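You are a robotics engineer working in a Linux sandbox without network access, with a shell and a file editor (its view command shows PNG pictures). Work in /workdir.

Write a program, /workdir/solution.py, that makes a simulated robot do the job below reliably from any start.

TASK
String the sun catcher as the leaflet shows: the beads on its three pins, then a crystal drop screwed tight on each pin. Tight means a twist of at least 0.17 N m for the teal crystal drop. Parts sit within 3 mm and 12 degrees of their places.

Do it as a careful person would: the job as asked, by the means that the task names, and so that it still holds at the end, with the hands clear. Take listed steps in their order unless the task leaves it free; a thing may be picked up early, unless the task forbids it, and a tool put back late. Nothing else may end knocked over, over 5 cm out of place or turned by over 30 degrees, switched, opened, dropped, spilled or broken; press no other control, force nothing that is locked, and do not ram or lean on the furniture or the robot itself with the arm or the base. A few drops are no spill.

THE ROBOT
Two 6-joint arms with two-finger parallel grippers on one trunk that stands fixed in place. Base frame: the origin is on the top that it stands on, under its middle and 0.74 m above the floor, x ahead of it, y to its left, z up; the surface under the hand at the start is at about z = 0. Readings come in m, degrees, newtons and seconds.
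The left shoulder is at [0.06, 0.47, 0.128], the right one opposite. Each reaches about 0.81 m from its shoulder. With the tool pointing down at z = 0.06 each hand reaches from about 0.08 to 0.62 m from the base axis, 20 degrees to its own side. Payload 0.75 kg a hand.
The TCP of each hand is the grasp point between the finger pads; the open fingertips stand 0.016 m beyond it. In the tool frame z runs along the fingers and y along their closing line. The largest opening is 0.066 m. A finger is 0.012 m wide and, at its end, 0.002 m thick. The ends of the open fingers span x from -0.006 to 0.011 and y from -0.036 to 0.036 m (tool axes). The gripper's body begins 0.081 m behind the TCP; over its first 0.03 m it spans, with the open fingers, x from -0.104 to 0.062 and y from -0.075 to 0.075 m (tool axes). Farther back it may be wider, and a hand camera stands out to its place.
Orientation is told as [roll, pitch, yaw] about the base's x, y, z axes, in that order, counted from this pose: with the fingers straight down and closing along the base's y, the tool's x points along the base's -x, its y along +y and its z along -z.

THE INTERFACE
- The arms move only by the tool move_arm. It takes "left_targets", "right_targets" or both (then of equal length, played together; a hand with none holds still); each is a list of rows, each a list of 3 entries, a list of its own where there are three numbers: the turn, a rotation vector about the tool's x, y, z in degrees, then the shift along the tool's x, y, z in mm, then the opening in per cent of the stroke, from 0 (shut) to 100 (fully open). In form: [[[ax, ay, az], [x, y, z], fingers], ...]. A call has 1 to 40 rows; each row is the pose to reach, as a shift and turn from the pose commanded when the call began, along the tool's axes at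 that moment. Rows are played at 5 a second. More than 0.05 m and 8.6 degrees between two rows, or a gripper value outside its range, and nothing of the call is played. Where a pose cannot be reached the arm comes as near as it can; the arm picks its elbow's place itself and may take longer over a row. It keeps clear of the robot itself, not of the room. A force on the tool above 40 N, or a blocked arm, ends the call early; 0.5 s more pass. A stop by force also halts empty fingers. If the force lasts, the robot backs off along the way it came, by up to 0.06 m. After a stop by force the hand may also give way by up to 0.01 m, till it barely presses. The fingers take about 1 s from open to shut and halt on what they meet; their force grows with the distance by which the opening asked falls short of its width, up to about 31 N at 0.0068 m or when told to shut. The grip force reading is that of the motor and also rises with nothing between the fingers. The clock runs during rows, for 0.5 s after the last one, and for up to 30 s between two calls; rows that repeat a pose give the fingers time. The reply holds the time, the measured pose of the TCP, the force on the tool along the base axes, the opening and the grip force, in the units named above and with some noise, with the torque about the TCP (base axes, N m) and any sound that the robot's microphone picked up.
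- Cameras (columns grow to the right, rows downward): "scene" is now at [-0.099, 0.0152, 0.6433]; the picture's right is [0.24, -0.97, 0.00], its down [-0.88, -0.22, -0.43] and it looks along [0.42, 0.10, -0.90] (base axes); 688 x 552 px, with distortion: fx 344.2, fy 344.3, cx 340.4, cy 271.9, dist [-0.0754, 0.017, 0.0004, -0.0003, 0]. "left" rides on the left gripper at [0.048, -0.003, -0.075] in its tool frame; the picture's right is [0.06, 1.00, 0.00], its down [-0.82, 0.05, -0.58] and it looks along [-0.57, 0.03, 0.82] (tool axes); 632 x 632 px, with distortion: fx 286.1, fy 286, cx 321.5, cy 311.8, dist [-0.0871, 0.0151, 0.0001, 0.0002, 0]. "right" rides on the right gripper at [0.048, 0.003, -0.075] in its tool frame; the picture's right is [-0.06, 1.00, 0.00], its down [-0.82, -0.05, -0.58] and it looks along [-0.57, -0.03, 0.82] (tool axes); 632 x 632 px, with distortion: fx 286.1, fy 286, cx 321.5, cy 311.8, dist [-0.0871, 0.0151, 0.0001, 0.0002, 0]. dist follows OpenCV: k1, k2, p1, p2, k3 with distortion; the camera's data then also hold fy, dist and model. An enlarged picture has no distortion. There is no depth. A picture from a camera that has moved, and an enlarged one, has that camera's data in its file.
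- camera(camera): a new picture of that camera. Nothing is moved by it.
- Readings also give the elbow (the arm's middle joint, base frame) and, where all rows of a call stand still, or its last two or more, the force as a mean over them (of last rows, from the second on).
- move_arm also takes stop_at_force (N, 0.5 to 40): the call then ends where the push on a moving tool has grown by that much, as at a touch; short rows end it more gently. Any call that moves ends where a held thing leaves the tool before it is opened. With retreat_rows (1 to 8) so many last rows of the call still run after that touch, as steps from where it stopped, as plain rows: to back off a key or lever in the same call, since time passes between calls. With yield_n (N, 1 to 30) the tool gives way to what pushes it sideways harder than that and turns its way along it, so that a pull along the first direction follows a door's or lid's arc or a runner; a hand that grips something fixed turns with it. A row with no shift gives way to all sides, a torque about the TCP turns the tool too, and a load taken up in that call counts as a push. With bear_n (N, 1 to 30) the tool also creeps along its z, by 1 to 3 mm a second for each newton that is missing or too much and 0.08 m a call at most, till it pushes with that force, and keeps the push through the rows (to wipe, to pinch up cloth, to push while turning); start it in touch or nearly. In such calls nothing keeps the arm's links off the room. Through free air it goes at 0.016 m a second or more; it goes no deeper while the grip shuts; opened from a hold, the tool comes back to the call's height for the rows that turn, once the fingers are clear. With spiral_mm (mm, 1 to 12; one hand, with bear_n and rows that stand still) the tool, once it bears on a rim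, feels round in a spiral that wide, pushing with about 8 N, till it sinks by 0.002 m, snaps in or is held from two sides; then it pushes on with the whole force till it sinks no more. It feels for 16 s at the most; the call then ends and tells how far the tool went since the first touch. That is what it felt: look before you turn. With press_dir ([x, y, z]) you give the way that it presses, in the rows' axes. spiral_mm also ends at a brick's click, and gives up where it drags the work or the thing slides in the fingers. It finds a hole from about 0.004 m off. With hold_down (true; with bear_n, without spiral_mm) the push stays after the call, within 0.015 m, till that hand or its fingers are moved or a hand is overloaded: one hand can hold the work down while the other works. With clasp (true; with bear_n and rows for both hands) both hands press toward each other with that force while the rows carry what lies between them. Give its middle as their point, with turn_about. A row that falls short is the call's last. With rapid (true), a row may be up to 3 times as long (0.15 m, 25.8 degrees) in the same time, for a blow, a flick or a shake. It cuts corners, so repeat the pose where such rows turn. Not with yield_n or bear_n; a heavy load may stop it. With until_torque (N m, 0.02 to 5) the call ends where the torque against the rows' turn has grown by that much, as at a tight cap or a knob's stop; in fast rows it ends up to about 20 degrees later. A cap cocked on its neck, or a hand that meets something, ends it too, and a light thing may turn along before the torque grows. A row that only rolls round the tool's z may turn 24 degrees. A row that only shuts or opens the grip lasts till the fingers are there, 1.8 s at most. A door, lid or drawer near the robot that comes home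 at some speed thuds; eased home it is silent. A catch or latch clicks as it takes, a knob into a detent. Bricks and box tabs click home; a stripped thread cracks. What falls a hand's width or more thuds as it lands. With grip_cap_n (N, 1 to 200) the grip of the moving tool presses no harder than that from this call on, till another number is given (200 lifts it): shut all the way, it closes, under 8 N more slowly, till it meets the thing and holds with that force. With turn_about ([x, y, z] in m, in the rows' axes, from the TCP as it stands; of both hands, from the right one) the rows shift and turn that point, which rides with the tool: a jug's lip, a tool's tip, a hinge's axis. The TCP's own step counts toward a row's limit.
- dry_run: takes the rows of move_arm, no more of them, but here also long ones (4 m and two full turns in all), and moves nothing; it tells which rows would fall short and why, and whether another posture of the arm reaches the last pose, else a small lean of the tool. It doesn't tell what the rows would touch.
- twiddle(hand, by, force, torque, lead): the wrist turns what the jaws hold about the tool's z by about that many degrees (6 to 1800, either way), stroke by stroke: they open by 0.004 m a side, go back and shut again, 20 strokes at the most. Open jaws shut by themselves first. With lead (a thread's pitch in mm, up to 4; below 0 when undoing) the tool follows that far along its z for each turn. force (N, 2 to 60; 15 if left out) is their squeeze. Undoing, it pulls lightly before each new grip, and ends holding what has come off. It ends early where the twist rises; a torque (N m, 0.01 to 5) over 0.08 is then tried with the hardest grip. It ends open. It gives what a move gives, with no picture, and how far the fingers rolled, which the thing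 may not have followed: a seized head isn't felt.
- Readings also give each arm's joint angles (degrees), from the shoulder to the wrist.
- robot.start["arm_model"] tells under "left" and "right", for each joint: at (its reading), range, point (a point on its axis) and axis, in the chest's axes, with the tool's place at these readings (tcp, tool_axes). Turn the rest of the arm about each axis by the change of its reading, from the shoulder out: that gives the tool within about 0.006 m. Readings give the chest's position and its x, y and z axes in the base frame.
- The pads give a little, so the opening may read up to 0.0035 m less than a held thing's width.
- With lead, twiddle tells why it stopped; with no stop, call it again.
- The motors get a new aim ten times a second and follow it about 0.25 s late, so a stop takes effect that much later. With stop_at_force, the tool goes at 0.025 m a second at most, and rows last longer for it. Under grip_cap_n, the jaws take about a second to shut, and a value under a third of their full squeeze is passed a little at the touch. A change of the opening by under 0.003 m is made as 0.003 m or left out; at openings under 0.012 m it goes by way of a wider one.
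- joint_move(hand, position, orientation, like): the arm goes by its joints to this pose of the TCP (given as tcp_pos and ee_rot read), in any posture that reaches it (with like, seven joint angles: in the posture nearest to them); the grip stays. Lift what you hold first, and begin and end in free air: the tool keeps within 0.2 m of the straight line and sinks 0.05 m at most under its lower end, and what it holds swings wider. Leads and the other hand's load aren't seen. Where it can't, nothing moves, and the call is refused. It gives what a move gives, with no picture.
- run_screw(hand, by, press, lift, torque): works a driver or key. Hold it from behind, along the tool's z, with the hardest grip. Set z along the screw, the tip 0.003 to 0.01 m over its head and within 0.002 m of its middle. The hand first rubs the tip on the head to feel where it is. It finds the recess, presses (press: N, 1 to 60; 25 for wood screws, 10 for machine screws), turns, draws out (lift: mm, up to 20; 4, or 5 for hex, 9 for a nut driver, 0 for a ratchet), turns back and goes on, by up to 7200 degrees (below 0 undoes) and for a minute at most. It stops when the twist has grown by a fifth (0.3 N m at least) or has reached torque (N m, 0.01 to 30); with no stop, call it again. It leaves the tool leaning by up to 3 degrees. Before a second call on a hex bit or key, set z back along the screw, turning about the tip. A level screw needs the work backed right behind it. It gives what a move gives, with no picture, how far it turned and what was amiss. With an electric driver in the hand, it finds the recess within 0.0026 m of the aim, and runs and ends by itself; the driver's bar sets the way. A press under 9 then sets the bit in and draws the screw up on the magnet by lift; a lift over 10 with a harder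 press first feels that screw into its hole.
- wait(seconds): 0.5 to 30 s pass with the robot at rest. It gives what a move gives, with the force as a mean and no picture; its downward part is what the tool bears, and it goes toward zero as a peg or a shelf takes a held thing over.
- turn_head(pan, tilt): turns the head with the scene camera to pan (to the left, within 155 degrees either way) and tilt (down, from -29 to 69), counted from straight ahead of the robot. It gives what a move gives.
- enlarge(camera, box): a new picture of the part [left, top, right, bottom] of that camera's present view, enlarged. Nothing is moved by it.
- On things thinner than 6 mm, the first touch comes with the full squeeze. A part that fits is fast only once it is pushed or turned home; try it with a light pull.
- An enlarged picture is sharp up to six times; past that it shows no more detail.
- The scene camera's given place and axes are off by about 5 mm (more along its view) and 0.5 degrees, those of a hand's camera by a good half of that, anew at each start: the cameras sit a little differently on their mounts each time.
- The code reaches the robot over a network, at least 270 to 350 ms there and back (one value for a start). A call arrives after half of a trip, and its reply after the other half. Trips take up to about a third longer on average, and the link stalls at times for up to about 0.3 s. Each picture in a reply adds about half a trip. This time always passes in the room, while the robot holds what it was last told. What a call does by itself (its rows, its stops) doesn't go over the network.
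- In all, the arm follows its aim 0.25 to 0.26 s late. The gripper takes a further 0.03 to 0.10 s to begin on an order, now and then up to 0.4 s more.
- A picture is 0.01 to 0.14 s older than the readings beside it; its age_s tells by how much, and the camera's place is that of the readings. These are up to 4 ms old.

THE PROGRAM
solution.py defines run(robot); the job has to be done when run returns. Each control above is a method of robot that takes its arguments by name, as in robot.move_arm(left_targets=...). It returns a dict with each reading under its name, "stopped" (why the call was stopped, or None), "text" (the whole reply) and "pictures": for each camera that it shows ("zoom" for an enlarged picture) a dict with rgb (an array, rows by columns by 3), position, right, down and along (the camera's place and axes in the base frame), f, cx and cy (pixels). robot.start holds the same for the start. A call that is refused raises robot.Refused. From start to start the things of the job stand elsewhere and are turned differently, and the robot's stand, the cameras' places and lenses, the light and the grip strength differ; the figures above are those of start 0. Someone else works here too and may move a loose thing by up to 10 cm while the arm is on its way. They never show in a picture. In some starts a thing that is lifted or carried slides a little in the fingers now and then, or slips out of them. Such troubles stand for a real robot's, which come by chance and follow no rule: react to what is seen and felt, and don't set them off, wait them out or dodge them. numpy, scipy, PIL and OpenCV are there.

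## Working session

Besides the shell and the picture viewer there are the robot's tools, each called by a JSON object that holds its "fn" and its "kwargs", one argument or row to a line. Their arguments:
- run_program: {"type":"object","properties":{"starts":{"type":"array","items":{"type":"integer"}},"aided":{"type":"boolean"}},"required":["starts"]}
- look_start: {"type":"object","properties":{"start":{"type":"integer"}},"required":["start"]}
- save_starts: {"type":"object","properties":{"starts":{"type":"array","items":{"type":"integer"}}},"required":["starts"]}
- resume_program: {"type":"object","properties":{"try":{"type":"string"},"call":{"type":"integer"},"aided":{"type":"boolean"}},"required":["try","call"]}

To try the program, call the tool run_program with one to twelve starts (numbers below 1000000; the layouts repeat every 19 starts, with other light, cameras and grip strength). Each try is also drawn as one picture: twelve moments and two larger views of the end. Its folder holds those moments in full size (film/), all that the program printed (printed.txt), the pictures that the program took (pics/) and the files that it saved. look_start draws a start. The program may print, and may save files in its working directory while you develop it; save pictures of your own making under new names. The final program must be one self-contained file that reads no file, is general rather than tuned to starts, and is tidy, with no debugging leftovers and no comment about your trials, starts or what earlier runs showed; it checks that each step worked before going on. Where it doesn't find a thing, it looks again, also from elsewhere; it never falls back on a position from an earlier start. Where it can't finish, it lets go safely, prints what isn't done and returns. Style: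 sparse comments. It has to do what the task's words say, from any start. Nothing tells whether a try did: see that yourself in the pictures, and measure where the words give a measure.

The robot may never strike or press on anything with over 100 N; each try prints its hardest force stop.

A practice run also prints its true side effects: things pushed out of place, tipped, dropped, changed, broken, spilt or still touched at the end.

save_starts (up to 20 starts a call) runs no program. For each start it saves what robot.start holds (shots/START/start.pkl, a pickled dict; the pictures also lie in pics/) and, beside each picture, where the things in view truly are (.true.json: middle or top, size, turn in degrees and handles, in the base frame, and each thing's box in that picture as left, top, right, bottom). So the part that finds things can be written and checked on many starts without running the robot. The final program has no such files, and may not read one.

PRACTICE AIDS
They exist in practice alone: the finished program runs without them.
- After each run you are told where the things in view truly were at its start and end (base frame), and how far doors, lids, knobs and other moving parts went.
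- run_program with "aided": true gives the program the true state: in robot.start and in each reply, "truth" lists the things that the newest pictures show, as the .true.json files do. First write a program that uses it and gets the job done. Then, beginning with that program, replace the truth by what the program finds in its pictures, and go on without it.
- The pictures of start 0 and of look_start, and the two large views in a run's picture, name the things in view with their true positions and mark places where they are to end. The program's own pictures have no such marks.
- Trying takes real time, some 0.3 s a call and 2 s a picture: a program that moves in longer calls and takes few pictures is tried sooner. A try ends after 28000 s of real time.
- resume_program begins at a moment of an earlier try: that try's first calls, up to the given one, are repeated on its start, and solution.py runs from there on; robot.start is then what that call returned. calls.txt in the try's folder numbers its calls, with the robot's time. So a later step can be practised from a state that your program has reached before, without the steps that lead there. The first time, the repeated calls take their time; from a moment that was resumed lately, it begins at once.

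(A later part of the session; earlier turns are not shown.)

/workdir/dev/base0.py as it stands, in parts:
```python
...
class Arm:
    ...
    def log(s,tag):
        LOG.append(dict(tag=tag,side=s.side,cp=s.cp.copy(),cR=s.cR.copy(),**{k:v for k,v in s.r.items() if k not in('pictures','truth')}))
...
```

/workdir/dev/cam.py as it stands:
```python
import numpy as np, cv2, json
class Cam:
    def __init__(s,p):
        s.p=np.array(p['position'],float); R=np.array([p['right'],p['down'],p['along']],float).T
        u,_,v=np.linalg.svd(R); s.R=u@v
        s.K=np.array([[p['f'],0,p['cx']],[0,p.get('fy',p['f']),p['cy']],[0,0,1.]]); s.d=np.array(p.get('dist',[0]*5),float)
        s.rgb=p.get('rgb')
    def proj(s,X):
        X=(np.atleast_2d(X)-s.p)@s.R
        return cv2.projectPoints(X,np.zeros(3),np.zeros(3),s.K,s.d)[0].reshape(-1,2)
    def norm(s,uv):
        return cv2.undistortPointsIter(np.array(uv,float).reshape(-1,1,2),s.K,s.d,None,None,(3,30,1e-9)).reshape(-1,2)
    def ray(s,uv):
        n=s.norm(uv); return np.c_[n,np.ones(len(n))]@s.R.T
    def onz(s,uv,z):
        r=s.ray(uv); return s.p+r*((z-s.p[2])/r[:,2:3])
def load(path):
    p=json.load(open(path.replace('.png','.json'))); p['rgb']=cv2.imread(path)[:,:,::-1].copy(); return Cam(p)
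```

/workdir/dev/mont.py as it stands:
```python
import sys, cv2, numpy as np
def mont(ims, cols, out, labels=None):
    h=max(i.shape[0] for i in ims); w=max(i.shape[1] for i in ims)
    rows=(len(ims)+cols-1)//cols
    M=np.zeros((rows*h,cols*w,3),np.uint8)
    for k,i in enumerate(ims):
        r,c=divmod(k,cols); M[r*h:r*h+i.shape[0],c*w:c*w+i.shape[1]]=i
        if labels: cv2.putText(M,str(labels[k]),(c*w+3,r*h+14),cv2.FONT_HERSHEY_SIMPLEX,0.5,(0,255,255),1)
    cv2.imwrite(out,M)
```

```bash
cd /workdir; ls runs/004_start1; cut -c1-130 runs/004_start1/printed.txt | head -86; python3 -c "
import sys,glob; sys.path.insert(0,'dev')
from mont import *
f=sorted(glob.glob('runs/004_start1/pics/*left*.png')); print(len(f))
ims=[cv2.imread(x) for x in f]
mont([ims[i] for i in (1,6,8,14,-3,-1)],3,'view/a.png')
"
```

```text
calls.txt
film
film.png
log.pkl
pics
printed.txt
solution.py
 t 3.1 cmd [233. 104. 220.] err [ 1.8  3.  -2.9] rot [ 0.7 -0.1  0. ] F [-1.4  4.4 -2.2] M [-0.02  0.   -0.03] w 0.0659 0.2 
 t 5.0 cmd [283. 104. 220.] err [-1.1  3.  -2.2] rot [ 1.  -0.3  0.1] F [-4.2  4.5 -2.1] M [-0.06 -0.04  0.11] w 0.0659 0.0 
 t 7.4 cmd [183. 104. 220.] err [ 4.6 -1.  -6.6] rot [ 1.4 -0.3 -0.2] F [ 1.6 -4.1  1.2] M [ 0.08  0.07 -0.05] w 0.0659 0.0 
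 t 9.5 cmd [233. 164. 200.] err [ 0.6 -2.8 -3.1] rot [ 1.2 -0.2  0.1] F [ 1.6 -4.9  1.7] M [0.07 0.02 0.05] w 0.0659 0.0 
 t 11.8 cmd [233.  44. 200.] err [ 0.9  3.2 -2.2] rot [ 1.1 -0.4 -0.2] F [-1.5  5.7 -2.7] M [-0.03 -0.01 -0.07] w 0.0659 0.2 
 t 14.0 cmd [233. 104. 190.] err [-1.1 -2.5 -5.4] rot [ 1.5 -0.2  0. ] F [ 0.8 -5.6  1.3] M [0.02 0.01 0.08] w 0.0659 0.0 
 t 16.3 cmd [233. 104. 190.] err [ 0.4 -1.5 -5.5] rot [ 1.3 -0.3  0.2] F [ 1.2 -2.5 -0.4] M [-0.04 -0.02  0.04] w 0.0659 0.1 
 t 18.8 cmd [233. 104. 190.] err [ 1.1 -1.6 -5.4] rot [ 1.2 -0.5  0.3] F [ 1.5 -3.3  1.1] M [0.01 0.02 0.06] w 0.0659 0.1 
 t 21.1 cmd [233. 104. 190.] err [ 0.4 -1.2 -6. ] rot [ 1.3 -0.2  0.1] F [ 0.  -1.5  0.1] M [ 0.   -0.03  0.05] w 0.0659 0.0 
 t 25.6 cmd [233. 104. 190.] err [ 0.3 -1.7 -6.4] rot [ 1.  -0.2 -0.8] F [ 2.7 -4.2  1.3] M [ 0.07  0.01 -0.07] w 0.0659 0.0 
 t 27.9 cmd [233. 104. 190.] err [ 0.5 -1.4 -6.3] rot [ 1.1 -0.3 -0.6] F [ 1.4 -4.1  1.3] M [ 0.07 -0.01 -0.07] w 0.0659 0.0 
 t 31.1 cmd [233. 104. 190.] err [ 1.  -1.1 -6.4] rot [ 1.1 -0.4  0.4] F [ 1.1 -3.2  0. ] M [-0.02  0.01  0.06] w 0.0659 0.1 
 t 33.0 cmd [233. 159. 190.] err [ 0.4 -2.  -5. ] rot [ 1.  -0.4  0.1] F [ 2.2 -4.6  1.1] M [0.03 0.   0.03] w 0.0659 0.0 
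 t 35.0 cmd [233. 159. 140.] err [ 0.6 -2.5  2.3] rot [ 0.2 -0.8 -0.1] F [-0.6 -0.4  2.2] M [ 0.08 -0.01  0.05] w 0.0659 0.1 
 t 37.0 cmd [233. 159. 190.] err [-0.6  0.9 -8.4] rot [ 1.7 -0.1  0.1] F [-0.5 -0.2 -2. ] M [-0.02 -0.04 -0.01] w 0.0659 0.0 
 t 39.2 cmd [233.  49. 190.] err [ 2.3  3.7 -4.2] rot [ 1.  -0.5 -0.1] F [-1.3  5.6 -1.7] M [-0.03  0.01 -0.08] w 0.0659 0.0 
 t 41.2 cmd [233.  49. 140.] err [ 3.   0.5 -0.5] rot [ 0.3 -0.8 -0.3] F [ 0.1 -0.3  1.2] M [ 0.07  0.05 -0.09] w 0.0659 0.0 
 t 43.2 cmd [233.  49. 190.] err [  2.5   2.3 -11.6] rot [ 1.9 -0.1 -0.1] F [-0.7  1.3 -2.8] M [-0.07 -0.03 -0.08] w 0.0659 0.0 
 t 45.1 cmd [233. 104. 190.] err [ 0.2 -2.1 -7.2] rot [ 1.3 -0.3  0.1] F [ 1.3 -5.7  1.2] M [0.06 0.04 0.07] w 0.0659 0.1 
real 32.08834624290466
step0 t 47.2 cmd [234. 104. 190.] err [-0.8 -1.9 -6.9] rot [ 1.2 -0.3  0. ] F [ 0.8 -4.7  0.5] M [ 0.01 -0.05  0.1 ] w 0.0659 0.1 
step0 t 48.3 cmd [235. 104. 190.] err [-1.  -1.3 -6.7] rot [ 1.2 -0.3  0. ] F [ 0.1 -2.1 -0.8] M [-0.04  0.    0.07] w 0.0659 0.0 
step0 t 49.4 cmd [236. 104. 190.] err [-1.  -0.9 -6.7] rot [ 1.2 -0.3  0. ] F [-0.4 -0.7 -0.8] M [ 0.   -0.04  0.06] w 0.0659 0.1 
step0 t 50.4 cmd [237. 104. 190.] err [-0.9  0.1 -6.7] rot [ 1.3 -0.3  0. ] F [-0.1  0.3 -2.2] M [-0.04 -0.04  0.05] w 0.0659 0.0 
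step0 t 52.1 cmd [238. 104. 190.] err [-1.7  0.3 -6.3] rot [ 1.3 -0.3 -0.1] F [-0.3  0.4 -1.5] M [-0.04 -0.03  0.08] w 0.0659 0.0 
step0 t 53.2 cmd [239. 104. 190.] err [-1.3  0.9 -6. ] rot [ 1.3 -0.3 -0.1] F [-0.6  1.2 -2.9] M [-0.01 -0.02  0.08] w 0.0659 0.0 
step0 t 54.2 cmd [240. 104. 190.] err [-2.2  0.8 -5.8] rot [ 1.3 -0.3 -0.1] F [-1.2  1.6 -2.3] M [0.02 0.01 0.06] w 0.0659 0.1 
step0 t 55.2 cmd [241. 104. 190.] err [-2.2  0.8 -5.3] rot [ 1.2 -0.3 -0.1] F [-1.2  1.5 -1.7] M [-0.01 -0.03  0.08] w 0.0659 0.0 
step0 t 56.7 cmd [240. 104. 190.] err [-1.   0.6 -5. ] rot [ 1.2 -0.3 -0.1] F [-1.6  2.  -1.9] M [-0.01 -0.02  0.06] w 0.0659 0.0 
step0 t 57.7 cmd [239. 104. 190.] err [ 0.1  0.6 -4.9] rot [ 1.1 -0.4 -0.1] F [-0.3  0.5 -0.5] M [ 0.04 -0.02  0.  ] w 0.0659 0.1 
step0 t 58.8 cmd [238. 104. 190.] err [ 1.1  0.6 -4.8] rot [ 1.1 -0.4 -0.1] F [ 0.2 -0.1 -1.5] M [0.02 0.04 0.01] w 0.0659 0.0 
step0 t 59.8 cmd [237. 104. 190.] err [ 2.5  0.1 -4.7] rot [ 1.  -0.4 -0.1] F [ 0.5 -1.3 -0.2] M [ 0.02  0.01 -0.04] w 0.0659 0.1 
step0 t 61.3 cmd [236. 104. 190.] err [ 3.5  0.  -4.7] rot [ 1.  -0.4 -0.1] F [ 2.1 -2.6  0.6] M [ 0.04  0.02 -0.04] w 0.0659 0.0 
step0 t 62.3 cmd [235. 104. 190.] err [ 4.1 -0.2 -4.7] rot [ 1.  -0.4  0. ] F [ 2.4 -1.9  1.6] M [ 0.06  0.02 -0.04] w 0.0659 0.1 
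step0 t 63.3 cmd [234. 104. 190.] err [ 4.7  0.4 -5.4] rot [ 1.  -0.4  0. ] F [ 3.  -3.7  1. ] M [ 0.03  0.02 -0.05] w 0.0659 0.0 
step0 t 64.4 cmd [233. 104. 190.] err [ 4.6  0.  -5.6] rot [ 1.1 -0.4  0. ] F [ 2.2 -3.5  0.9] M [ 0.03  0.05 -0.05] w 0.0659 0.1 
step0 t 65.9 cmd [232. 104. 190.] err [ 4.1 -0.2 -6.2] rot [ 1.1 -0.4  0. ] F [ 2.9 -4.4  1. ] M [ 0.04  0.02 -0.1 ] w 0.0659 0.0 
step0 t 67.0 cmd [231. 104. 190.] err [ 3.9 -0.3 -6.7] rot [ 1.2 -0.3  0. ] F [ 3.5 -4.4  1.2] M [ 0.03  0.   -0.09] w 0.0659 0.0 
step0 t 68.2 cmd [230. 104. 190.] err [ 4.8 -0.2 -6.7] rot [ 1.2 -0.3  0. ] F [ 2.  -4.2  1.5] M [ 0.04  0.05 -0.07] w 0.0659 0.0 
step0 t 69.2 cmd [229. 104. 190.] err [ 4.9 -0.6 -7. ] rot [ 1.2 -0.3  0. ] F [ 1.9 -4.3 -0.1] M [-0.07 -0.03 -0.1 ] w 0.0659 0.1 
step0 t 70.8 cmd [228. 104. 190.] err [ 4.3 -0.4 -6.5] rot [ 1.2 -0.4  0. ] F [ 2.4 -3.7  0.2] M [ 0.    0.02 -0.05] w 0.0659 0.0 
step0 t 71.8 cmd [227. 104. 190.] err [ 5.1 -0.2 -6.5] rot [ 1.2 -0.4  0. ] F [ 2.8 -4.   0.9] M [ 0.    0.   -0.09] w 0.0659 0.1 
step0 t 72.8 cmd [226. 104. 190.] err [ 4.7 -0.7 -6.5] rot [ 1.2 -0.3  0. ] F [ 2.8 -3.2  0.7] M [ 0.03  0.01 -0.06] w 0.0659 0.0 
step0 t 73.8 cmd [225. 104. 190.] err [ 3.8 -0.1 -6.8] rot [ 1.3 -0.3  0. ] F [ 3.2 -5.1  1.6] M [ 0.08  0.06 -0.11] w 0.0659 0.0 
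step0 t 75.4 cmd [226. 104. 190.] err [ 2.6  0.  -6.8] rot [ 1.3 -0.3  0. ] F [ 1.7 -2.5  0.6] M [ 0.03  0.03 -0.02] w 0.0659 0.0 
step0 t 76.4 cmd [227. 104. 190.] err [ 1.6  0.  -6.7] rot [ 1.3 -0.3  0. ] F [ 0.7 -2.1 -0.1] M [ 0.05  0.08 -0.02] w 0.0659 0.1 
step0 t 77.4 cmd [228. 104. 190.] err [ 0.5  0.  -6.7] rot [ 1.3 -0.3 -0.1] F [ 0.2 -2.7 -1.1] M [ 0.04  0.01 -0.01] w 0.0659 0.0 
step0 t 78.5 cmd [229. 104. 190.] err [-0.5  0.  -6.6] rot [ 1.3 -0.3  0. ] F [ 0.8 -1.6  0.4] M [ 0.03 -0.01  0.01] w 0.0659 0.1 
step0 t 80.0 cmd [230. 104. 190.] err [-1.4  0.  -6.5] rot [ 1.2 -0.3  0. ] F [ 0.2  0.9 -1.3] M [-0.06  0.    0.03] w 0.0659 0.1 
step0 t 81.0 cmd [231. 104. 190.] err [-2.3  0.  -6.4] rot [ 1.2 -0.3 -0.1] F [-0.8  1.2 -1.7] M [-0.01  0.    0.07] w 0.0659 0.0 
step0 t 82.0 cmd [232. 104. 190.] err [-2.1  0.6 -6.1] rot [ 1.2 -0.3  0. ] F [-1.9  1.3 -1.1] M [-0.08 -0.02  0.1 ] w 0.0659 0.1 
step0 t 83.0 cmd [233. 104. 190.] err [-1.6  0.6 -5.2] rot [ 1.1 -0.4  0. ] F [-0.9  3.2 -2. ] M [-0.07 -0.02  0.06] w 0.0659 0.1 
step1 t 84.6 cmd [233. 105. 190.] err [-1.2 -0.4 -5. ] rot [ 1.1 -0.4  0. ] F [-0.8  1.3 -1.4] M [-0.01 -0.02  0.04] w 0.0659 0.0 
step1 t 85.6 cmd [233. 106. 190.] err [-0.9 -1.1 -5. ] rot [ 1.1 -0.4  0. ] F [-0.6 -0.8 -0.4] M [ 0.   -0.02  0.04] w 0.0659 0.0 
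step1 t 86.7 cmd [233. 107. 190.] err [-0.2 -1.9 -5.1] rot [ 1.1 -0.4  0. ] F [ 0.2 -3.4  1.2] M [ 0.   -0.02  0.05] w 0.0659 0.0 
step1 t 87.7 cmd [233. 108. 190.] err [-0.4 -2.3 -6.1] rot [ 1.1 -0.4  0. ] F [ 1.8 -5.   1.4] M [0.04 0.01 0.03] w 0.0659 0.1 
step1 t 89.2 cmd [233. 109. 190.] err [-0.7 -2.1 -6.7] rot [ 1.2 -0.3  0. ] F [ 1.5 -4.7  0.3] M [0.03 0.02 0.03] w 0.0659 0.0 
step1 t 90.2 cmd [233. 110. 190.] err [-0.2 -2.2 -6.4] rot [ 1.2 -0.3  0. ] F [ 1.1 -5.   1. ] M [0.01 0.01 0.04] w 0.0659 0.0 
step1 t 91.3 cmd [233. 111. 190.] err [ 0.3 -1.6 -6.2] rot [ 1.2 -0.3  0. ] F [ 2.2 -4.7  1.2] M [0.08 0.05 0.04] w 0.0659 0.0 
step1 t 92.3 cmd [233. 112. 190.] err [-0.1 -1.4 -6.2] rot [ 1.2 -0.3  0. ] F [ 1.8 -5.5  1.7] M [0.06 0.   0.06] w 0.0659 0.1 
step1 t 93.8 cmd [233. 111. 190.] err [-0.1 -0.2 -6.2] rot [ 1.2 -0.3  0. ] F [ 0.9 -3.3  0.1] M [-0.01  0.02  0.11] w 0.0659 0.1 
step1 t 94.9 cmd [233. 110. 190.] err [ 0.   0.8 -6.1] rot [ 1.2 -0.3  0. ] F [ 0.  -1.8 -0.2] M [-0.01  0.01  0.04] w 0.0659 0.2 
step1 t 95.9 cmd [233. 109. 190.] err [ 0.   1.8 -6. ] rot [ 1.2 -0.3  0. ] F [-0.6  0.5 -1.7] M [-0.08 -0.03  0.02] w 0.0659 0.0 
step1 t 96.9 cmd [233. 108. 190.] err [ 0.   2.9 -5.8] rot [ 1.2 -0.3  0. ] F [-1.4  1.4 -2. ] M [ 0.04 -0.01  0.  ] w 0.0659 0.0 
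step1 t 98.5 cmd [233. 107. 190.] err [ 0.4  3.3 -4.6] rot [ 1.1 -0.4  0. ] F [-1.3  3.3 -2. ] M [-0.01 -0.02  0.02] w 0.0659 0.0 
step1 t 99.5 cmd [233. 106. 190.] err [ 0.4  3.6 -3.9] rot [ 0.9 -0.4  0. ] F [-2.2  3.8 -2.4] M [-0.02 -0.01  0.02] w 0.0659 0.1 
step1 t 100.5 cmd [233. 105. 190.] err [ 1.2  3.7 -3.1] rot [ 0.8 -0.5  0. ] F [-1.   4.1 -2.1] M [-0.03  0.   -0.02] w 0.0659 0.0
step1 t 101.6 cmd [233. 104. 190.] err [ 1.6  3.5 -2.5] rot [ 0.8 -0.5  0. ] F [-2.5  4.3 -1.4] M [-0.07 -0.06 -0.05] w 0.0659 0.0
step1 t 103.1 cmd [233. 103. 190.] err [ 1.6  4.2 -2.7] rot [ 0.8 -0.5  0. ] F [-2.   3.4 -2. ] M [ 0.01  0.   -0.04] w 0.0659 0.0
step1 t 104.1 cmd [233. 102. 190.] err [ 2.1  3.9 -2.9] rot [ 0.8 -0.5  0. ] F [-2.7  4.3 -2.2] M [-0.02 -0.01 -0.06] w 0.0659 0.1
step1 t 105.2 cmd [233. 101. 190.] err [ 2.6  4.  -2.4] rot [ 0.8 -0.5  0. ] F [-2.2  5.5 -1. ] M [-0.01 -0.02 -0.08] w 0.0659 0.0
step1 t 106.2 cmd [233. 100. 190.] err [ 2.9  3.9 -2.1] rot [ 0.8 -0.5  0. ] F [-1.4  5.1 -1.6] M [-0.04 -0.01 -0.09] w 0.0659 0.0
step1 t 107.7 cmd [233.  99. 190.] err [ 2.6  3.5 -3.2] rot [ 0.9 -0.5  0. ] F [-1.3  3.7 -2. ] M [ 0.    0.   -0.03] w 0.0659 0.1
step1 t 108.8 cmd [233.  98. 190.] err [ 2.6  4.3 -3.1] rot [ 0.8 -0.5  0. ] F [-2.   4.1 -1.7] M [-0.04 -0.02 -0.07] w 0.0659 0.0
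step1 t 109.8 cmd [233.  97. 190.] err [ 3.   4.  -3.3] rot [ 0.8 -0.5  0. ] F [-1.6  5.5 -1.7] M [-0.08 -0.01 -0.05] w 0.0659 0.0
step1 t 110.8 cmd [233.  96. 190.] err [ 2.6  3.5 -2.9] rot [ 0.8 -0.5  0. ] F [-2.   5.2 -2.2] M [-0.08 -0.02 -0.06] w 0.0659 0.0
step1 t 112.3 cmd [233.  97. 190.] err [ 2.5  2.3 -2.7] rot [ 0.8 -0.5  0. ] F [-0.9  2.7 -0.6] M [-0.09 -0.02 -0.08] w 0.0659 0.1
step1 t 113.4 cmd [233.  98. 190.] err [ 2.6  1.1 -2.7] rot [ 0.8 -0.5  0. ] F [0.5 0.4 0.6] M [ 0.06  0.03 -0.07] w 0.0659 0.0 
step1 t 114.5 cmd [233.  99. 190.] err [ 2.5  0.1 -2.7] rot [ 0.8 -0.5  0. ] F [ 0.5 -1.   0.5] M [-0.03  0.   -0.04] w 0.0659 0.0
step1 t 115.5 cmd [233. 100. 190.] err [ 2.5 -0.9 -2.8] rot [ 0.8 -0.5  0. ] F [ 1.2 -2.1  1.1] M [-0.01  0.01 -0.04] w 0.0659 0.0
step1 t 117.0 cmd [233. 101. 190.] err [ 2.  -0.6 -4.3] rot [ 1.  -0.4  0. ] F [ 1.7 -3.2  1.6] M [ 0.05  0.02 -0.03] w 0.0659 0.1
step1 t 118.0 cmd [233. 102. 190.] err [ 1.5 -1.1 -5.6] rot [ 1.1 -0.4  0. ] F [ 1.3 -4.4  0.5] M [ 0.05 -0.01 -0.01] w 0.0659 0.0
step1 t 119.0 cmd [233. 103. 190.] err [ 1.5 -1.7 -6.8] rot [ 1.2 -0.3  0. ] F [ 2.7 -4.5 -0.4] M [-0.01 -0.01  0.07] w 0.0659 0.1
step1 t 120.1 cmd [233. 104. 190.] err [ 1.1 -1.6 -6.1] rot [ 1.2 -0.3  0. ] F [ 2.1 -4.8  0.5] M [ 0.02 -0.02  0.04] w 0.0659 0.1
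step2 t 121.6 cmd [233. 104. 191.] err [ 1.  -1.4 -7. ] rot [ 1.2 -0.3  0. ] F [ 1.3 -4.4  1.5] M [-0.01  0.    0.04] w 0.0659 0.0
step2 t 122.6 cmd [233. 104. 192.] err [ 0.8 -0.8 -7.8] rot [ 1.3 -0.3  0. ] F [ 1.1 -3.  -0.4] M [-0.05 -0.05  0.  ] w 0.0659 0.1
48
```

View /workdir/view/a.png

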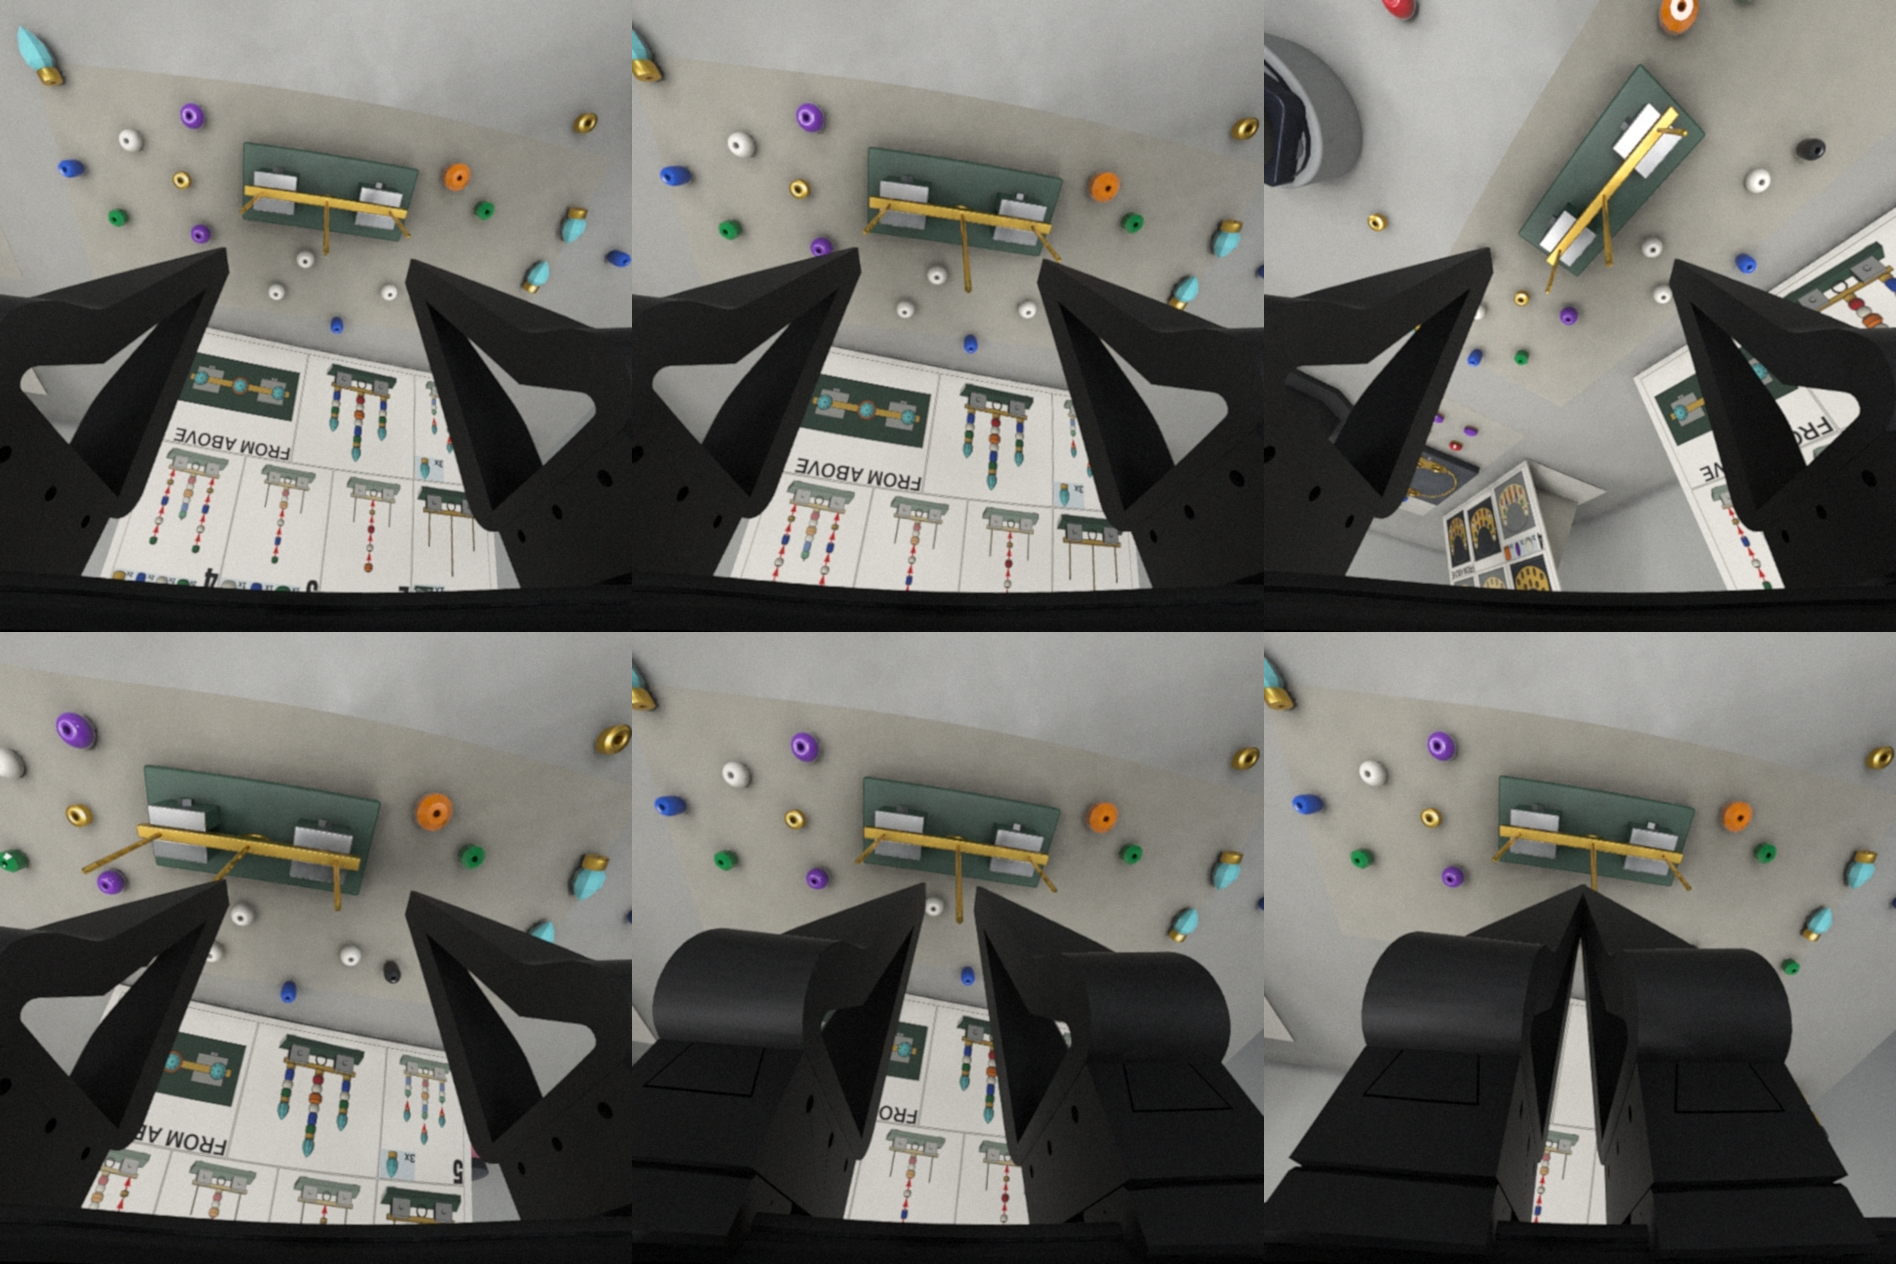

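```bash
cd /workdir; python3 -c "import matplotlib; print(matplotlib.__version__)"; cat > dev/kin0.py <<'E'
import numpy as np
from scipy.spatial.transform import Rotation as Rot
R0=np.diag([-1.,1,-1])
def rpy(r,p,y): return Rot.from_euler('xyz',[r,p,y],degrees=True).as_matrix()@R0
IDX=[0,1,3,4,5,6]
class Kin:
    def __init__(s,start,side):
        m=start['arm_model'][side]; c=np.array(start['chest position'])
        s.at=np.radians(np.array(m['at'])[IDX]); s.pt=np.array(m['point'])[IDX]+c; a=np.array(m['axis'])[IDX]; s.ax=a/np.linalg.norm(a,axis=1)[:,None]
        s.tcp=np.array(m['tcp'])+c; u,_,v=np.linalg.svd(np.array(m['tool_axes']).T); s.R=u@v
    def fk(s,q,jac=False):
        R=np.eye(3); t=np.zeros(3); A=[];P=[]
        for i in range(6):
            A.append(R@s.ax[i]); P.append(R@s.pt[i]+t)
            r=Rot.from_rotvec(s.ax[i]*(q[i]-s.at[i])).as_matrix(); t=t+R@(s.pt[i]-r@s.pt[i]); R=R@r
        p=R@s.tcp+t
        if jac: A=np.array(A); return p,R@s.R,np.vstack([np.cross(A,p-np.array(P)).T,A.T])
        return p,R@s.R
    def ik(s,p,R,q):
        q=np.array(q,float)
        for i in range(30):
            a,b,J=s.fk(q,True); e=np.r_[p-a,Rot.from_matrix(R@b.T).as_rotvec()]
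            if np.abs(e).max()<1e-8: break
            q+=np.linalg.solve(J,e)
        return q
E
python3 - <<'E'
import sys,pickle; sys.path.insert(0,'dev')
from kin0 import *
np.set_printoptions(suppress=True,linewidth=200)
S=pickle.load(open('shots/1/start.pkl','rb')); K=Kin(S,'left')
print(K.fk(np.zeros(6)), K.fk(np.radians([0,0,90,0,90,0])))
L=pickle.load(open('runs/004_start1/log.pkl','rb'))
print([l for l in L if l['tag'].startswith('pic')][0])
for l in L:
    if l['tag'].startswith('pic'): continue
    q=np.radians(np.array(l['left_joint angles'])[IDX]); qr=K.ik(np.array(l['left_tcp_pos']),rpy(*l['left_ee_rot']),q); qc=K.ik(l['cp'],l['cR'],q)
    if l['tag']!='step' or l['time_s']>115: print(l['time_s'],np.round(np.degrees(qc),2),np.round(np.degrees(qr-qc),2),np.round(np.degrees(qr-q),2))
E
```

```text
(array([0.11967371, 0.47013003, 0.92779986]), array([[ 0.99999948,  0.00071988, -0.00072051],
       [-0.0007199 ,  0.99999974, -0.00002067],
       [ 0.0007205 ,  0.00002119,  0.99999974]])) (array([0.4197628 , 0.47014882, 0.22822912]), array([[-0.99999935, -0.00088076,  0.00072052],
       [-0.00088076,  0.99999961,  0.00000083],
       [-0.00072052,  0.0000002 , -0.99999974]]))
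{'tag': 'pic:', 'cam': 'left', 'box': None, 'n': 3, 'data': {'position': array([0.1876, 0.1023, 0.2926]), 'right': array([-0.0594,  0.9981,  0.0139]), 'down': array([0.8148, 0.0404, 0.5783]), 'along': array([ 0.5767,  0.0456, -0.8157]), 'f': 286.1, 'cx': 321.5, 'cy': 311.8, 'fy': 286.0, 'dist': array([-0.0871,  0.0151,  0.0001,  0.0002,  0.    ]), 'model': 'radial', 'age_s': 0.101}}
3.1 [64.71  8.84 80.3   0.04 90.87 64.66] [-0.22  0.02  0.53 -0.39  0.04 -0.22] [-0.01  0.06 -0.07  0.05  0.11  0.04]
5.0 [58.66 13.72 73.52  0.04 92.78 58.61] [ 0.28 -0.17  0.66 -0.77  0.2   0.35] [ 0.04  0.06 -0.02 -0.03 -0.01  0.06]
7.4 [71.43  5.15 85.17  0.04 89.69 71.38] [-0.22  1.32 -0.45 -0.74  0.35 -0.4 ] [ 0.02 -0.03  0.02  0.   -0.06 -0.02]
9.5 [60.53 -1.24 96.87  0.04 84.39 60.48] [ 0.56  1.19 -0.81 -0.76  0.58  0.74] [-0.    0.06 -0.05  0.08  0.06  0.02]
11.8 [67.91 20.33 67.53  0.04 92.15 67.86] [ 0.09  0.07  0.32 -0.79  0.48 -0.14] [-0.    0.01 -0.05 -0.04  0.12  0.02]
14.0 [64.71  9.05 85.76  0.04 85.21 64.66] [ 0.69  1.31 -0.74 -0.81  0.71  0.76] [-0.    0.05 -0.08 -0.07  0.12  0.02]
16.3 [64.72  9.05 85.76  0.03 85.23 34.67] [ 0.45  1.12 -0.46 -0.83  0.42  0.71] [-0.03 -0.03 -0.01 -0.    0.05 -0.02]
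18.8 [64.73  9.04 85.76  0.   85.24  4.68] [ 0.41  1.07 -0.41 -0.92  0.23  0.78] [ 0.03  0.01 -0.05 -0.02 -0.03  0.06]
21.1 [ 64.73   9.04  85.77  -0.02  85.23 -25.32] [ 0.38  1.09 -0.32 -0.73  0.33  0.54] [ 0.01  0.02 -0.15  0.05  0.06  0.02]
25.6 [64.71  9.04 85.77  0.05 85.18 94.65] [ 0.38  1.01 -0.14 -0.64 -0.02 -0.36] [-0.02  0.05 -0.08  0.01  0.07 -0.01]
27.9 [ 64.7    9.03  85.78   0.04  85.16 124.65] [ 0.38  0.98 -0.13 -0.74  0.01 -0.15] [ 0.09  0.02 -0.15 -0.1   0.07  0.  ]
31.1 [64.71  9.05 85.76  0.04 85.21 64.66] [ 0.34  0.95 -0.06 -0.82 -0.06  0.82] [ 0.05  0.1  -0.1   0.02  0.05  0.08]
33.0 [60.93 -0.21 97.57  0.04 82.66 60.87] [ 0.56  0.93 -0.15 -0.83 -0.09  0.78] [-0.01  0.02  0.02  0.01 -0.03  0.05]
35.0 [ 60.93   1.75 104.97   0.04  73.31  60.87] [ 0.56  0.19 -0.69 -0.83  0.29  0.69] [-0.02  0.04 -0.13  0.01  0.1  -0.04]
37.0 [60.93 -0.21 97.57  0.04 82.66 60.87] [ 0.52  0.96  0.48 -0.9   0.01  0.75] [ 0.05 -0.05  0.05 -0.06 -0.04  0.02]
39.2 [67.67 19.28 71.05  0.04 89.68 67.62] [-0.07  0.01  0.79 -0.84 -0.07 -0.16] [-0.   -0.01 -0.06 -0.    0.11  0.06]
41.2 [67.67 20.17 79.28  0.04 80.56 67.61] [ 0.    0.13 -0.1  -0.87 -0.06 -0.15] [ 0.07  0.   -0.02 -0.02 -0.    0.06]
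43.2 [67.67 19.28 71.05  0.04 89.68 67.62] [-0.04  1.09  0.57 -0.82  0.05 -0.12] [ 0.03  0.07 -0.07  0.02  0.04 -0.  ]
45.1 [64.71  9.05 85.76  0.04 85.21 64.66] [ 0.5   1.23 -0.28 -0.82  0.11  0.68] [ 0.01  0.07 -0.02  0.02  0.02  0.04]
115.5 [64.95  9.75 84.8   0.04 85.46 64.9 ] [ 0.12  0.76 -0.5  -0.79  0.26  0.19] [-0.03  0.11 -0.1   0.05  0.12 -0.01]
117.0 [64.89  9.57 85.04  0.04 85.4  64.84] [ 0.17  0.84 -0.32 -0.79  0.22  0.23] [-0.04  0.02  0.02  0.06  0.02 -0.03]
118.0 [64.83  9.4  85.28  0.04 85.34 64.78] [ 0.28  0.97 -0.25 -0.83  0.11  0.36] [ 0.01 -0.03  0.03  0.01 -0.06  0.03]
119.0 [64.77  9.22 85.52  0.04 85.27 64.72] [ 0.29  1.19 -0.32 -0.78  0.09  0.37] [-0.03  0.01  0.    0.06 -0.04 -0.02]
120.1 [64.71  9.05 85.76  0.04 85.21 64.66] [ 0.34  1.13 -0.36 -0.78  0.19  0.41] [ 0.05 -0.03 -0.1   0.06  0.   -0.03]
121.6 [64.71  9.03 85.59  0.04 85.4  64.66] [ 0.34  1.1  -0.15 -0.78  0.01  0.41] [ 0.05  0.03 -0.06  0.06  0.01 -0.03]
122.6 [64.71  9.02 85.42  0.04 85.58 64.66] [ 0.35  1.05  0.08 -0.82 -0.07  0.43] [ 0.06 -0.04 -0.01  0.02  0.01 -0.02]
123.7 [64.71  9.   85.25  0.04 85.77 64.66] [ 0.34  1.06  0.28 -0.86  0.03  0.42] [ 0.05  0.06  0.02 -0.02 -0.   -0.02]
124.7 [64.71  8.99 85.07  0.04 85.96 64.66] [ 0.32  1.01  0.48 -0.82 -0.21  0.39] [ 0.03 -0.01  0.05  0.03 -0.06 -0.05]
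126.3 [64.71  8.97 84.9   0.04 86.14 64.66] [ 0.37  1.08  0.49 -0.85  0.03  0.44] [ 0.08  0.05 -0.01 -0.01  0.07 -0.  ]
127.3 [64.71  8.96 84.73  0.04 86.33 64.66] [ 0.32  1.07  0.54 -0.8   0.12  0.39] [ 0.04  0.03 -0.04  0.04  0.04 -0.05]
128.4 [64.71  8.95 84.55  0.04 86.52 64.66] [ 0.33  1.03  0.7  -0.8  -0.01  0.39] [ 0.04 -0.02 -0.04  0.04  0.   -0.05]
129.5 [64.71  8.94 84.38  0.04 86.7  64.66] [ 0.37  1.01  0.5  -0.85  0.08  0.43] [ 0.08 -0.05 -0.03 -0.01 -0.02 -0.01]
131.1 [64.71  8.95 84.55  0.04 86.52 64.66] [ 0.34  0.96  0.3  -0.81  0.24  0.4 ] [ 0.05  0.01  0.05  0.03 -0.05 -0.04]
132.1 [64.71  8.96 84.73  0.04 86.33 64.66] [ 0.3   0.94  0.13 -0.77  0.11  0.36] [ 0.01  0.    0.06  0.07 -0.06 -0.08]
133.1 [64.71  8.97 84.9   0.04 86.14 64.66] [ 0.31  0.93 -0.05 -0.82  0.17  0.37] [0.02 0.01 0.05 0.02 0.01 0.03]
134.2 [64.71  8.99 85.07  0.04 85.96 64.66] [ 0.3   0.93 -0.28 -0.78  0.31  0.36] [ 0.01  0.02 -0.01  0.06  0.07  0.02]
135.7 [64.71  9.   85.25  0.04 85.77 64.66] [ 0.33  0.9  -0.3  -0.83  0.23  0.39] [ 0.04  0.   -0.05  0.01 -0.    0.05]
136.7 [64.71  9.02 85.42  0.04 85.58 64.66] [ 0.29  0.89 -0.31 -0.79  0.15  0.36] [ 0.01  0.11 -0.09  0.05  0.13  0.02]
137.7 [64.71  9.03 85.59  0.04 85.4  64.66] [ 0.31  0.78 -0.2  -0.84  0.02  0.39] [ 0.02  0.01 -0.01  0.01  0.01  0.04]
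138.8 [64.71  9.05 85.76  0.04 85.21 64.66] [ 0.29  0.75 -0.29 -0.79  0.05  0.36] [ 0.    0.    0.06  0.05 -0.04  0.02]
140.4 [64.71  9.06 85.93  0.04 85.02 64.66] [ 0.29  0.74 -0.45 -0.79  0.22  0.36] [ 0.    0.   -0.02  0.05 -0.06  0.02]
141.4 [64.71  9.08 86.1   0.04 84.84 64.66] [ 0.28  0.76 -0.55 -0.79  0.3   0.36] [-0.01  0.04 -0.05  0.05  0.04  0.02]
142.4 [64.71  9.1  86.26  0.04 84.65 64.66] [ 0.27  0.7  -0.59 -0.75  0.31  0.34] [-0.02  0.   -0.03  0.09 -0.04 -0.  ]
143.4 [64.71  9.12 86.43  0.04 84.47 64.66] [ 0.22  0.67 -0.51 -0.75  0.26  0.3 ] [-0.06 -0.01  0.02  0.09  0.03 -0.04]
145.0 [64.71  9.14 86.6   0.04 84.28 64.66] [ 0.25  0.64 -0.31 -0.8   0.18  0.34] [ 0.07 -0.02 -0.01  0.05 -0.03 -0.  ]
146.0 [64.71  9.16 86.76  0.04 84.1  64.66] [ 0.26  0.66 -0.22 -0.84  0.17  0.35] [ 0.07  0.02 -0.06  0.    0.06  0.01]
147.1 [64.71  9.18 86.93  0.04 83.91 64.66] [ 0.21  0.61 -0.32 -0.75  0.14  0.3 ] [ 0.03 -0.02  0.    0.09 -0.05 -0.04]
148.1 [64.71  9.2  87.09  0.04 83.73 64.66] [ 0.24  0.56 -0.2  -0.75  0.06  0.33] [ 0.05 -0.05 -0.01  0.09 -0.01 -0.02]
149.6 [64.71  9.18 86.93  0.04 83.91 64.66] [ 0.25  0.58 -0.02 -0.8  -0.05  0.35] [ 0.07 -0.04  0.01  0.05  0.06  0.01]
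150.6 [64.71  9.16 86.76  0.04 84.1  64.66] [ 0.23  0.59  0.16 -0.79 -0.02  0.32] [ 0.04 -0.05  0.02  0.05 -0.02 -0.02]
151.7 [64.71  9.14 86.6   0.04 84.28 64.66] [ 0.23  0.61  0.31 -0.79 -0.18  0.32] [ 0.04  0.05  0.    0.05  0.   -0.02]
152.7 [64.71  9.12 86.43  0.04 84.47 64.66] [ 0.28  0.59  0.56 -0.83 -0.09  0.38] [ 0.1   0.    0.09  0.02 -0.02  0.03]
154.3 [64.71  9.1  86.26  0.04 84.65 64.66] [ 0.22  0.68  0.4  -0.78  0.11  0.3 ] [ 0.03  0.07 -0.04  0.06  0.06 -0.04]
155.3 [64.71  9.08 86.1   0.04 84.84 64.66] [ 0.22  0.69  0.53 -0.78 -0.04  0.3 ] [ 0.03  0.07 -0.07  0.06  0.1  -0.04]
156.3 [64.71  9.06 85.93  0.04 85.02 64.66] [ 0.22  0.65  0.65 -0.78 -0.11  0.3 ] [ 0.03  0.01 -0.03  0.06  0.01 -0.04]
157.3 [64.71  9.05 85.76  0.04 85.21 64.66] [ 0.24  0.69  0.69 -0.82 -0.1   0.33] [ 0.06  0.04 -0.06  0.02  0.01 -0.01]
159.7 [64.71  9.05 85.76  0.04 85.21 64.66] [ 0.22  0.64  0.66 -0.87 -0.16  0.31] [ 0.04 -0.01  0.02  0.07 -0.05 -0.03]
161.8 [64.71  9.05 85.76  0.04 85.21 64.66] [ 0.24  0.66  0.58 -0.73 -0.14  0.41] [ 0.05  0.   -0.07  0.01 -0.03  0.07]
163.7 [64.71  9.05 85.76  0.04 85.21 64.66] [ 0.24  0.64  0.19 -0.87  0.31  0.32] [ 0.05 -0.01 -0.05 -0.03  0.12 -0.02]
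165.9 [64.71  9.05 85.76  0.04 85.21 64.66] [ 0.23  0.58  0.31 -0.65 -0.2   0.4 ] [ 0.05 -0.07  0.07 -0.01 -0.09  0.05]Traceback (most recent call last):
  File "<string>", line 1, in <module>
    import matplotlib; print(matplotlib.__version__)
    ^^^^^^^^^^^^^^^^^
ModuleNotFoundError: No module named 'matplotlib'
```

```bash
cd /workdir
cat > dev/sfm0.py <<'E'
import sys,pickle,glob,json; sys.path.insert(0,'dev')
from kin0 import *; from cam import *
from scipy.optimize import least_squares
def blobs(rgb):
    f=cv2.GaussianBlur(rgb.astype('f4'),(0,0),0.7)+8
    bg=cv2.medianBlur(rgb,61).astype('f4')+8
    l=np.log(f); g=np.log(np.median(bg[:300].reshape(-1,3),0)); l0=l-g
    a=l0[...,0]-l0[...,1]; b=l0[...,2]-l0[...,1]; sat=np.hypot(a,b)
    v=(l-np.log(bg)).mean(2)
    out=[]
    for kind,m in (('c',sat>0.35),('white',(v>0.12)&(sat<0.15)&(l0.mean(2)>0.1))):
        m=cv2.morphologyEx(m.astype('u1'),cv2.MORPH_CLOSE,np.ones((3,3)))
        for c in cv2.findContours(m,cv2.RETR_EXTERNAL,cv2.CHAIN_APPROX_NONE)[0]:
            h=cv2.convexHull(c); A=cv2.contourArea(h)
            if A<60 or A>5000 or cv2.contourArea(c)<0.7*A: continue
            M=cv2.moments(h); mm=np.zeros(m.shape,'u1'); cv2.fillPoly(mm,[h],1); k=kind
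            if kind=='c':
                x,y=np.median(a[mm>0]),np.median(b[mm>0]); ang=np.degrees(np.arctan2(y,x))
                k='blue' if 100<ang<160 else 'purple' if 50<ang<=100 else 'red' if -15<ang<=50 else 'orange' if -60<ang<=-15 else 'gold' if -100<ang<=-60 else 'green' if -170<ang<=-100 else 'teal'
            out.append((k,M['m10']/M['m00'],M['m01']/M['m00'],A))
    return out
def moved(c,x):
    d=Cam.__new__(Cam); d.__dict__.update(c.__dict__); d.p=c.p+x[:3]; d.R=Rot.from_rotvec(x[3:]).as_matrix()@c.R; return d
def locate(c,T):
    B=blobs(c.rgb); P=np.array([t[1] for t in T]); best=None
    U=np.array([b[1:3] for b in B]); same=np.array([[t[0]==b[0] for b in B] for t in T])
    for yaw in (-6,-3,0,3,6):
      x=np.r_[0,0,0,0,0,np.radians(yaw)]; uv=moved(c,x).proj(P); front=((P-c.p)@c.R[:,2])>0.4*np.linalg.norm(P-c.p,axis=1)
      for i,j in zip(*np.nonzero(same)):
        if not front[i] or np.linalg.norm(U[j]-uv[i])>70: continue
        D=np.linalg.norm((uv+U[j]-uv[i])[:,None]-U[None],axis=2); D[~same]=1e9; D[~front]=1e9; s=np.maximum(0,20-D.min(1)).sum()
        if best is None or s>best[0]: best=(s,x,D)
    s,x,D=best
    for th in (20,8,4,2.5):
        ok=D.min(1)<th; j=D.argmin(1)
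        r=least_squares(lambda x:np.r_[(moved(c,x).proj(P[ok])-U[j[ok]]).ravel(),x[:3]*30,x[3:]*3],x,loss='soft_l1',f_scale=0.5); x=r.x
        D=np.linalg.norm(moved(c,x).proj(P)[:,None]-U[None],axis=2); D[~same]=1e9; D[~front]=1e9
    return x,ok.sum(),np.sqrt(np.mean(r.fun[:-6]**2))
def truth(s):
    return [(t['name'].split()[0],np.array(t['centre'])) for t in json.load(open(f'shots/{s}/pics/000_scene.true.json'))['things'] if 'bead' in t['name']]
if __name__=='__main__':
    np.set_printoptions(suppress=True,linewidth=200)
    T=truth(1)
    for f in sorted(glob.glob('runs/004_start1/pics/*left.png')):
        c=load(f); x,n,e=locate(c,T); print(f[-12:-9],np.round(c.p*1000),n,round(e,2),np.round(x[:3]*1000,1),np.round(np.degrees(x[3:]),2))
E
python3 dev/sfm0.py
```

```text
000 [290. 383. 331.] 7 0.43 [-1.1 -3.7  3.5] [-2.7   0.39  4.56]
002 [188. 102. 293.] 12 0.54 [0.1 1.3 3.3] [-2.11  2.95  4.76]
005 [234. 102. 293.] 11 0.66 [-0.3  0.8  3.3] [-2.15  2.46  4.71]
007 [140.  98. 288.] 13 0.57 [-1.   0.6  3.4] [-1.59  2.75  4.86]
009 [186. 156. 272.] 10 0.64 [0.3 0.7 4.1] [-2.23  2.88  5.14]
012 [186.  42. 273.] 9 0.52 [0.  2.2 3.4] [-1.92  2.74  4.61]
014 [184.  96. 260.] 10 0.71 [0.3 1.1 3.6] [-1.95  2.88  5.07]
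016 [190. 121. 260.] 9 1.21 [-1.1 -4.9  3. ] [-0.68  3.01  5.19]
019 [207. 140. 260.] 8 0.62 [-3.7  2.8  0.9] [-1.94  2.77  5.24]
021 [230. 148. 260.] 9 0.76 [-1.4  5.9 -1.4] [-1.98  3.21  5.05]
024 [193.  74. 258.] 9 0.88 [-1.1  1.2  4.4] [-1.88  2.31  4.93]
026 [212.  58. 258.] 9 0.85 [-3.2  1.2  3.7] [-1.77  1.54  4.83]
029 [186.  98. 259.] 10 0.71 [-0.6  1.1  3.4] [-1.97  2.74  5.07]
031 [186. 152. 260.] 10 0.63 [0.3 1.1 4.4] [-2.24  2.92  5.25]
033 [185. 152. 217.] 9 0.8 [-1.   2.   3.9] [-2.4   2.7   5.59]
036 [185. 154. 257.] 9 0.53 [-0.5  1.2  4.4] [-2.22  2.73  5.29]
038 [187.  48. 260.] 9 0.58 [0.4 2.4 3.7] [-1.95  2.83  4.78]
040 [188.  46. 214.] 9 0.78 [-0.3  1.7  3.6] [-1.86  2.79  5.21]
043 [188.  45. 254.] 9 0.55 [0.2 1.9 3.6] [-1.89  2.77  4.79]
045 [185.  96. 258.] 10 0.7 [-0.2  1.4  3.5] [-2.    2.78  5.07]
051 [189.  99. 259.] 10 0.73 [-0.3  1.1  3.4] [-2.01  2.77  5.09]
057 [191. 100. 260.] 10 0.74 [-0.5  1.3  3.4] [-2.04  2.74  5.09]
063 [191.  99. 260.] 10 0.7 [0.1 1.3 3.7] [-1.98  2.87  5.06]
069 [189.  99. 259.] 10 0.77 [-0.2  0.8  3.7] [-1.94  2.78  5.09]
075 [186.  98. 258.] 10 0.71 [0.2 1.1 3.6] [-1.99  2.89  5.09]
080 [181.  98. 258.] 10 0.74 [-0.3  1.1  3.7] [-1.9   2.82  5.11]
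086 [181.  98. 258.] 10 0.73 [-0.2  1.   3.6] [-1.89  2.81  5.11]
092 [184.  99. 260.] 10 0.73 [-0.4  1.   3.5] [-1.92  2.81  5.1 ]
098 [185. 100. 259.] 10 0.76 [-0.2  1.   3.7] [-1.96  2.83  5.11]
104 [185. 106. 259.] 10 0.72 [-0.3  0.6  3.7] [-1.97  2.76  5.12]
109 [185. 106. 259.] 10 0.76 [-0.5  0.8  3.7] [-1.98  2.76  5.09]
115 [187. 103. 262.] 10 0.73 [-0.3  1.   3.5] [-2.01  2.83  5.07]
121 [188.  99. 263.] 10 0.7 [-0.1  1.5  3.5] [-2.04  2.85  5.03]
127 [187.  95. 262.] 10 0.7 [0.3 0.4 3.7] [-1.85  2.88  5.09]
132 [187.  95. 262.] 10 0.73 [0.3 0.6 3.9] [-1.89  2.92  5.08]
138 [186.  97. 259.] 10 0.74 [0.2 0.8 3.7] [-1.96  2.86  5.08]
144 [186.  98. 260.] 10 0.74 [0.  1.2 3.6] [-1.97  2.85  5.08]
150 [186.  99. 264.] 10 0.73 [-0.4  1.1  3.8] [-1.96  2.74  5.03]
155 [186.  98. 264.] 10 0.71 [-0.2  0.9  3.7] [-1.95  2.83  5.05]
161 [186.  98. 261.] 10 0.74 [-0.4  1.1  3.6] [-2.01  2.78  5.06]
166 [186.  98. 259.] 10 0.73 [0.2 0.5 3.9] [-1.88  2.89  5.13]
172 [186.  99. 254.] 10 0.85 [1.5 0.3 4.7] [-1.78  3.25  5.19]
178 [186. 100. 254.] 10 0.73 [0.1 0.8 3.6] [-1.92  2.87  5.16]
183 [186. 100. 257.] 10 0.75 [-0.4  0.9  3.7] [-1.95  2.74  5.11]
185 [186. 100. 257.] 8 0.73 [-1.6  0.6  3.6] [-1.89  2.49  5.12]
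188 [186. 100. 258.] 8 0.75 [-1.2  1.   3.8] [-1.91  2.59  5.09]
190 [186. 100. 259.] 7 0.64 [-1.7 -0.3  3.7] [-1.83  2.44  5.09]
192 [186.  99. 260.] 7 0.66 [-2.7 -0.8  3.6] [-1.71  2.21  5.07]
```

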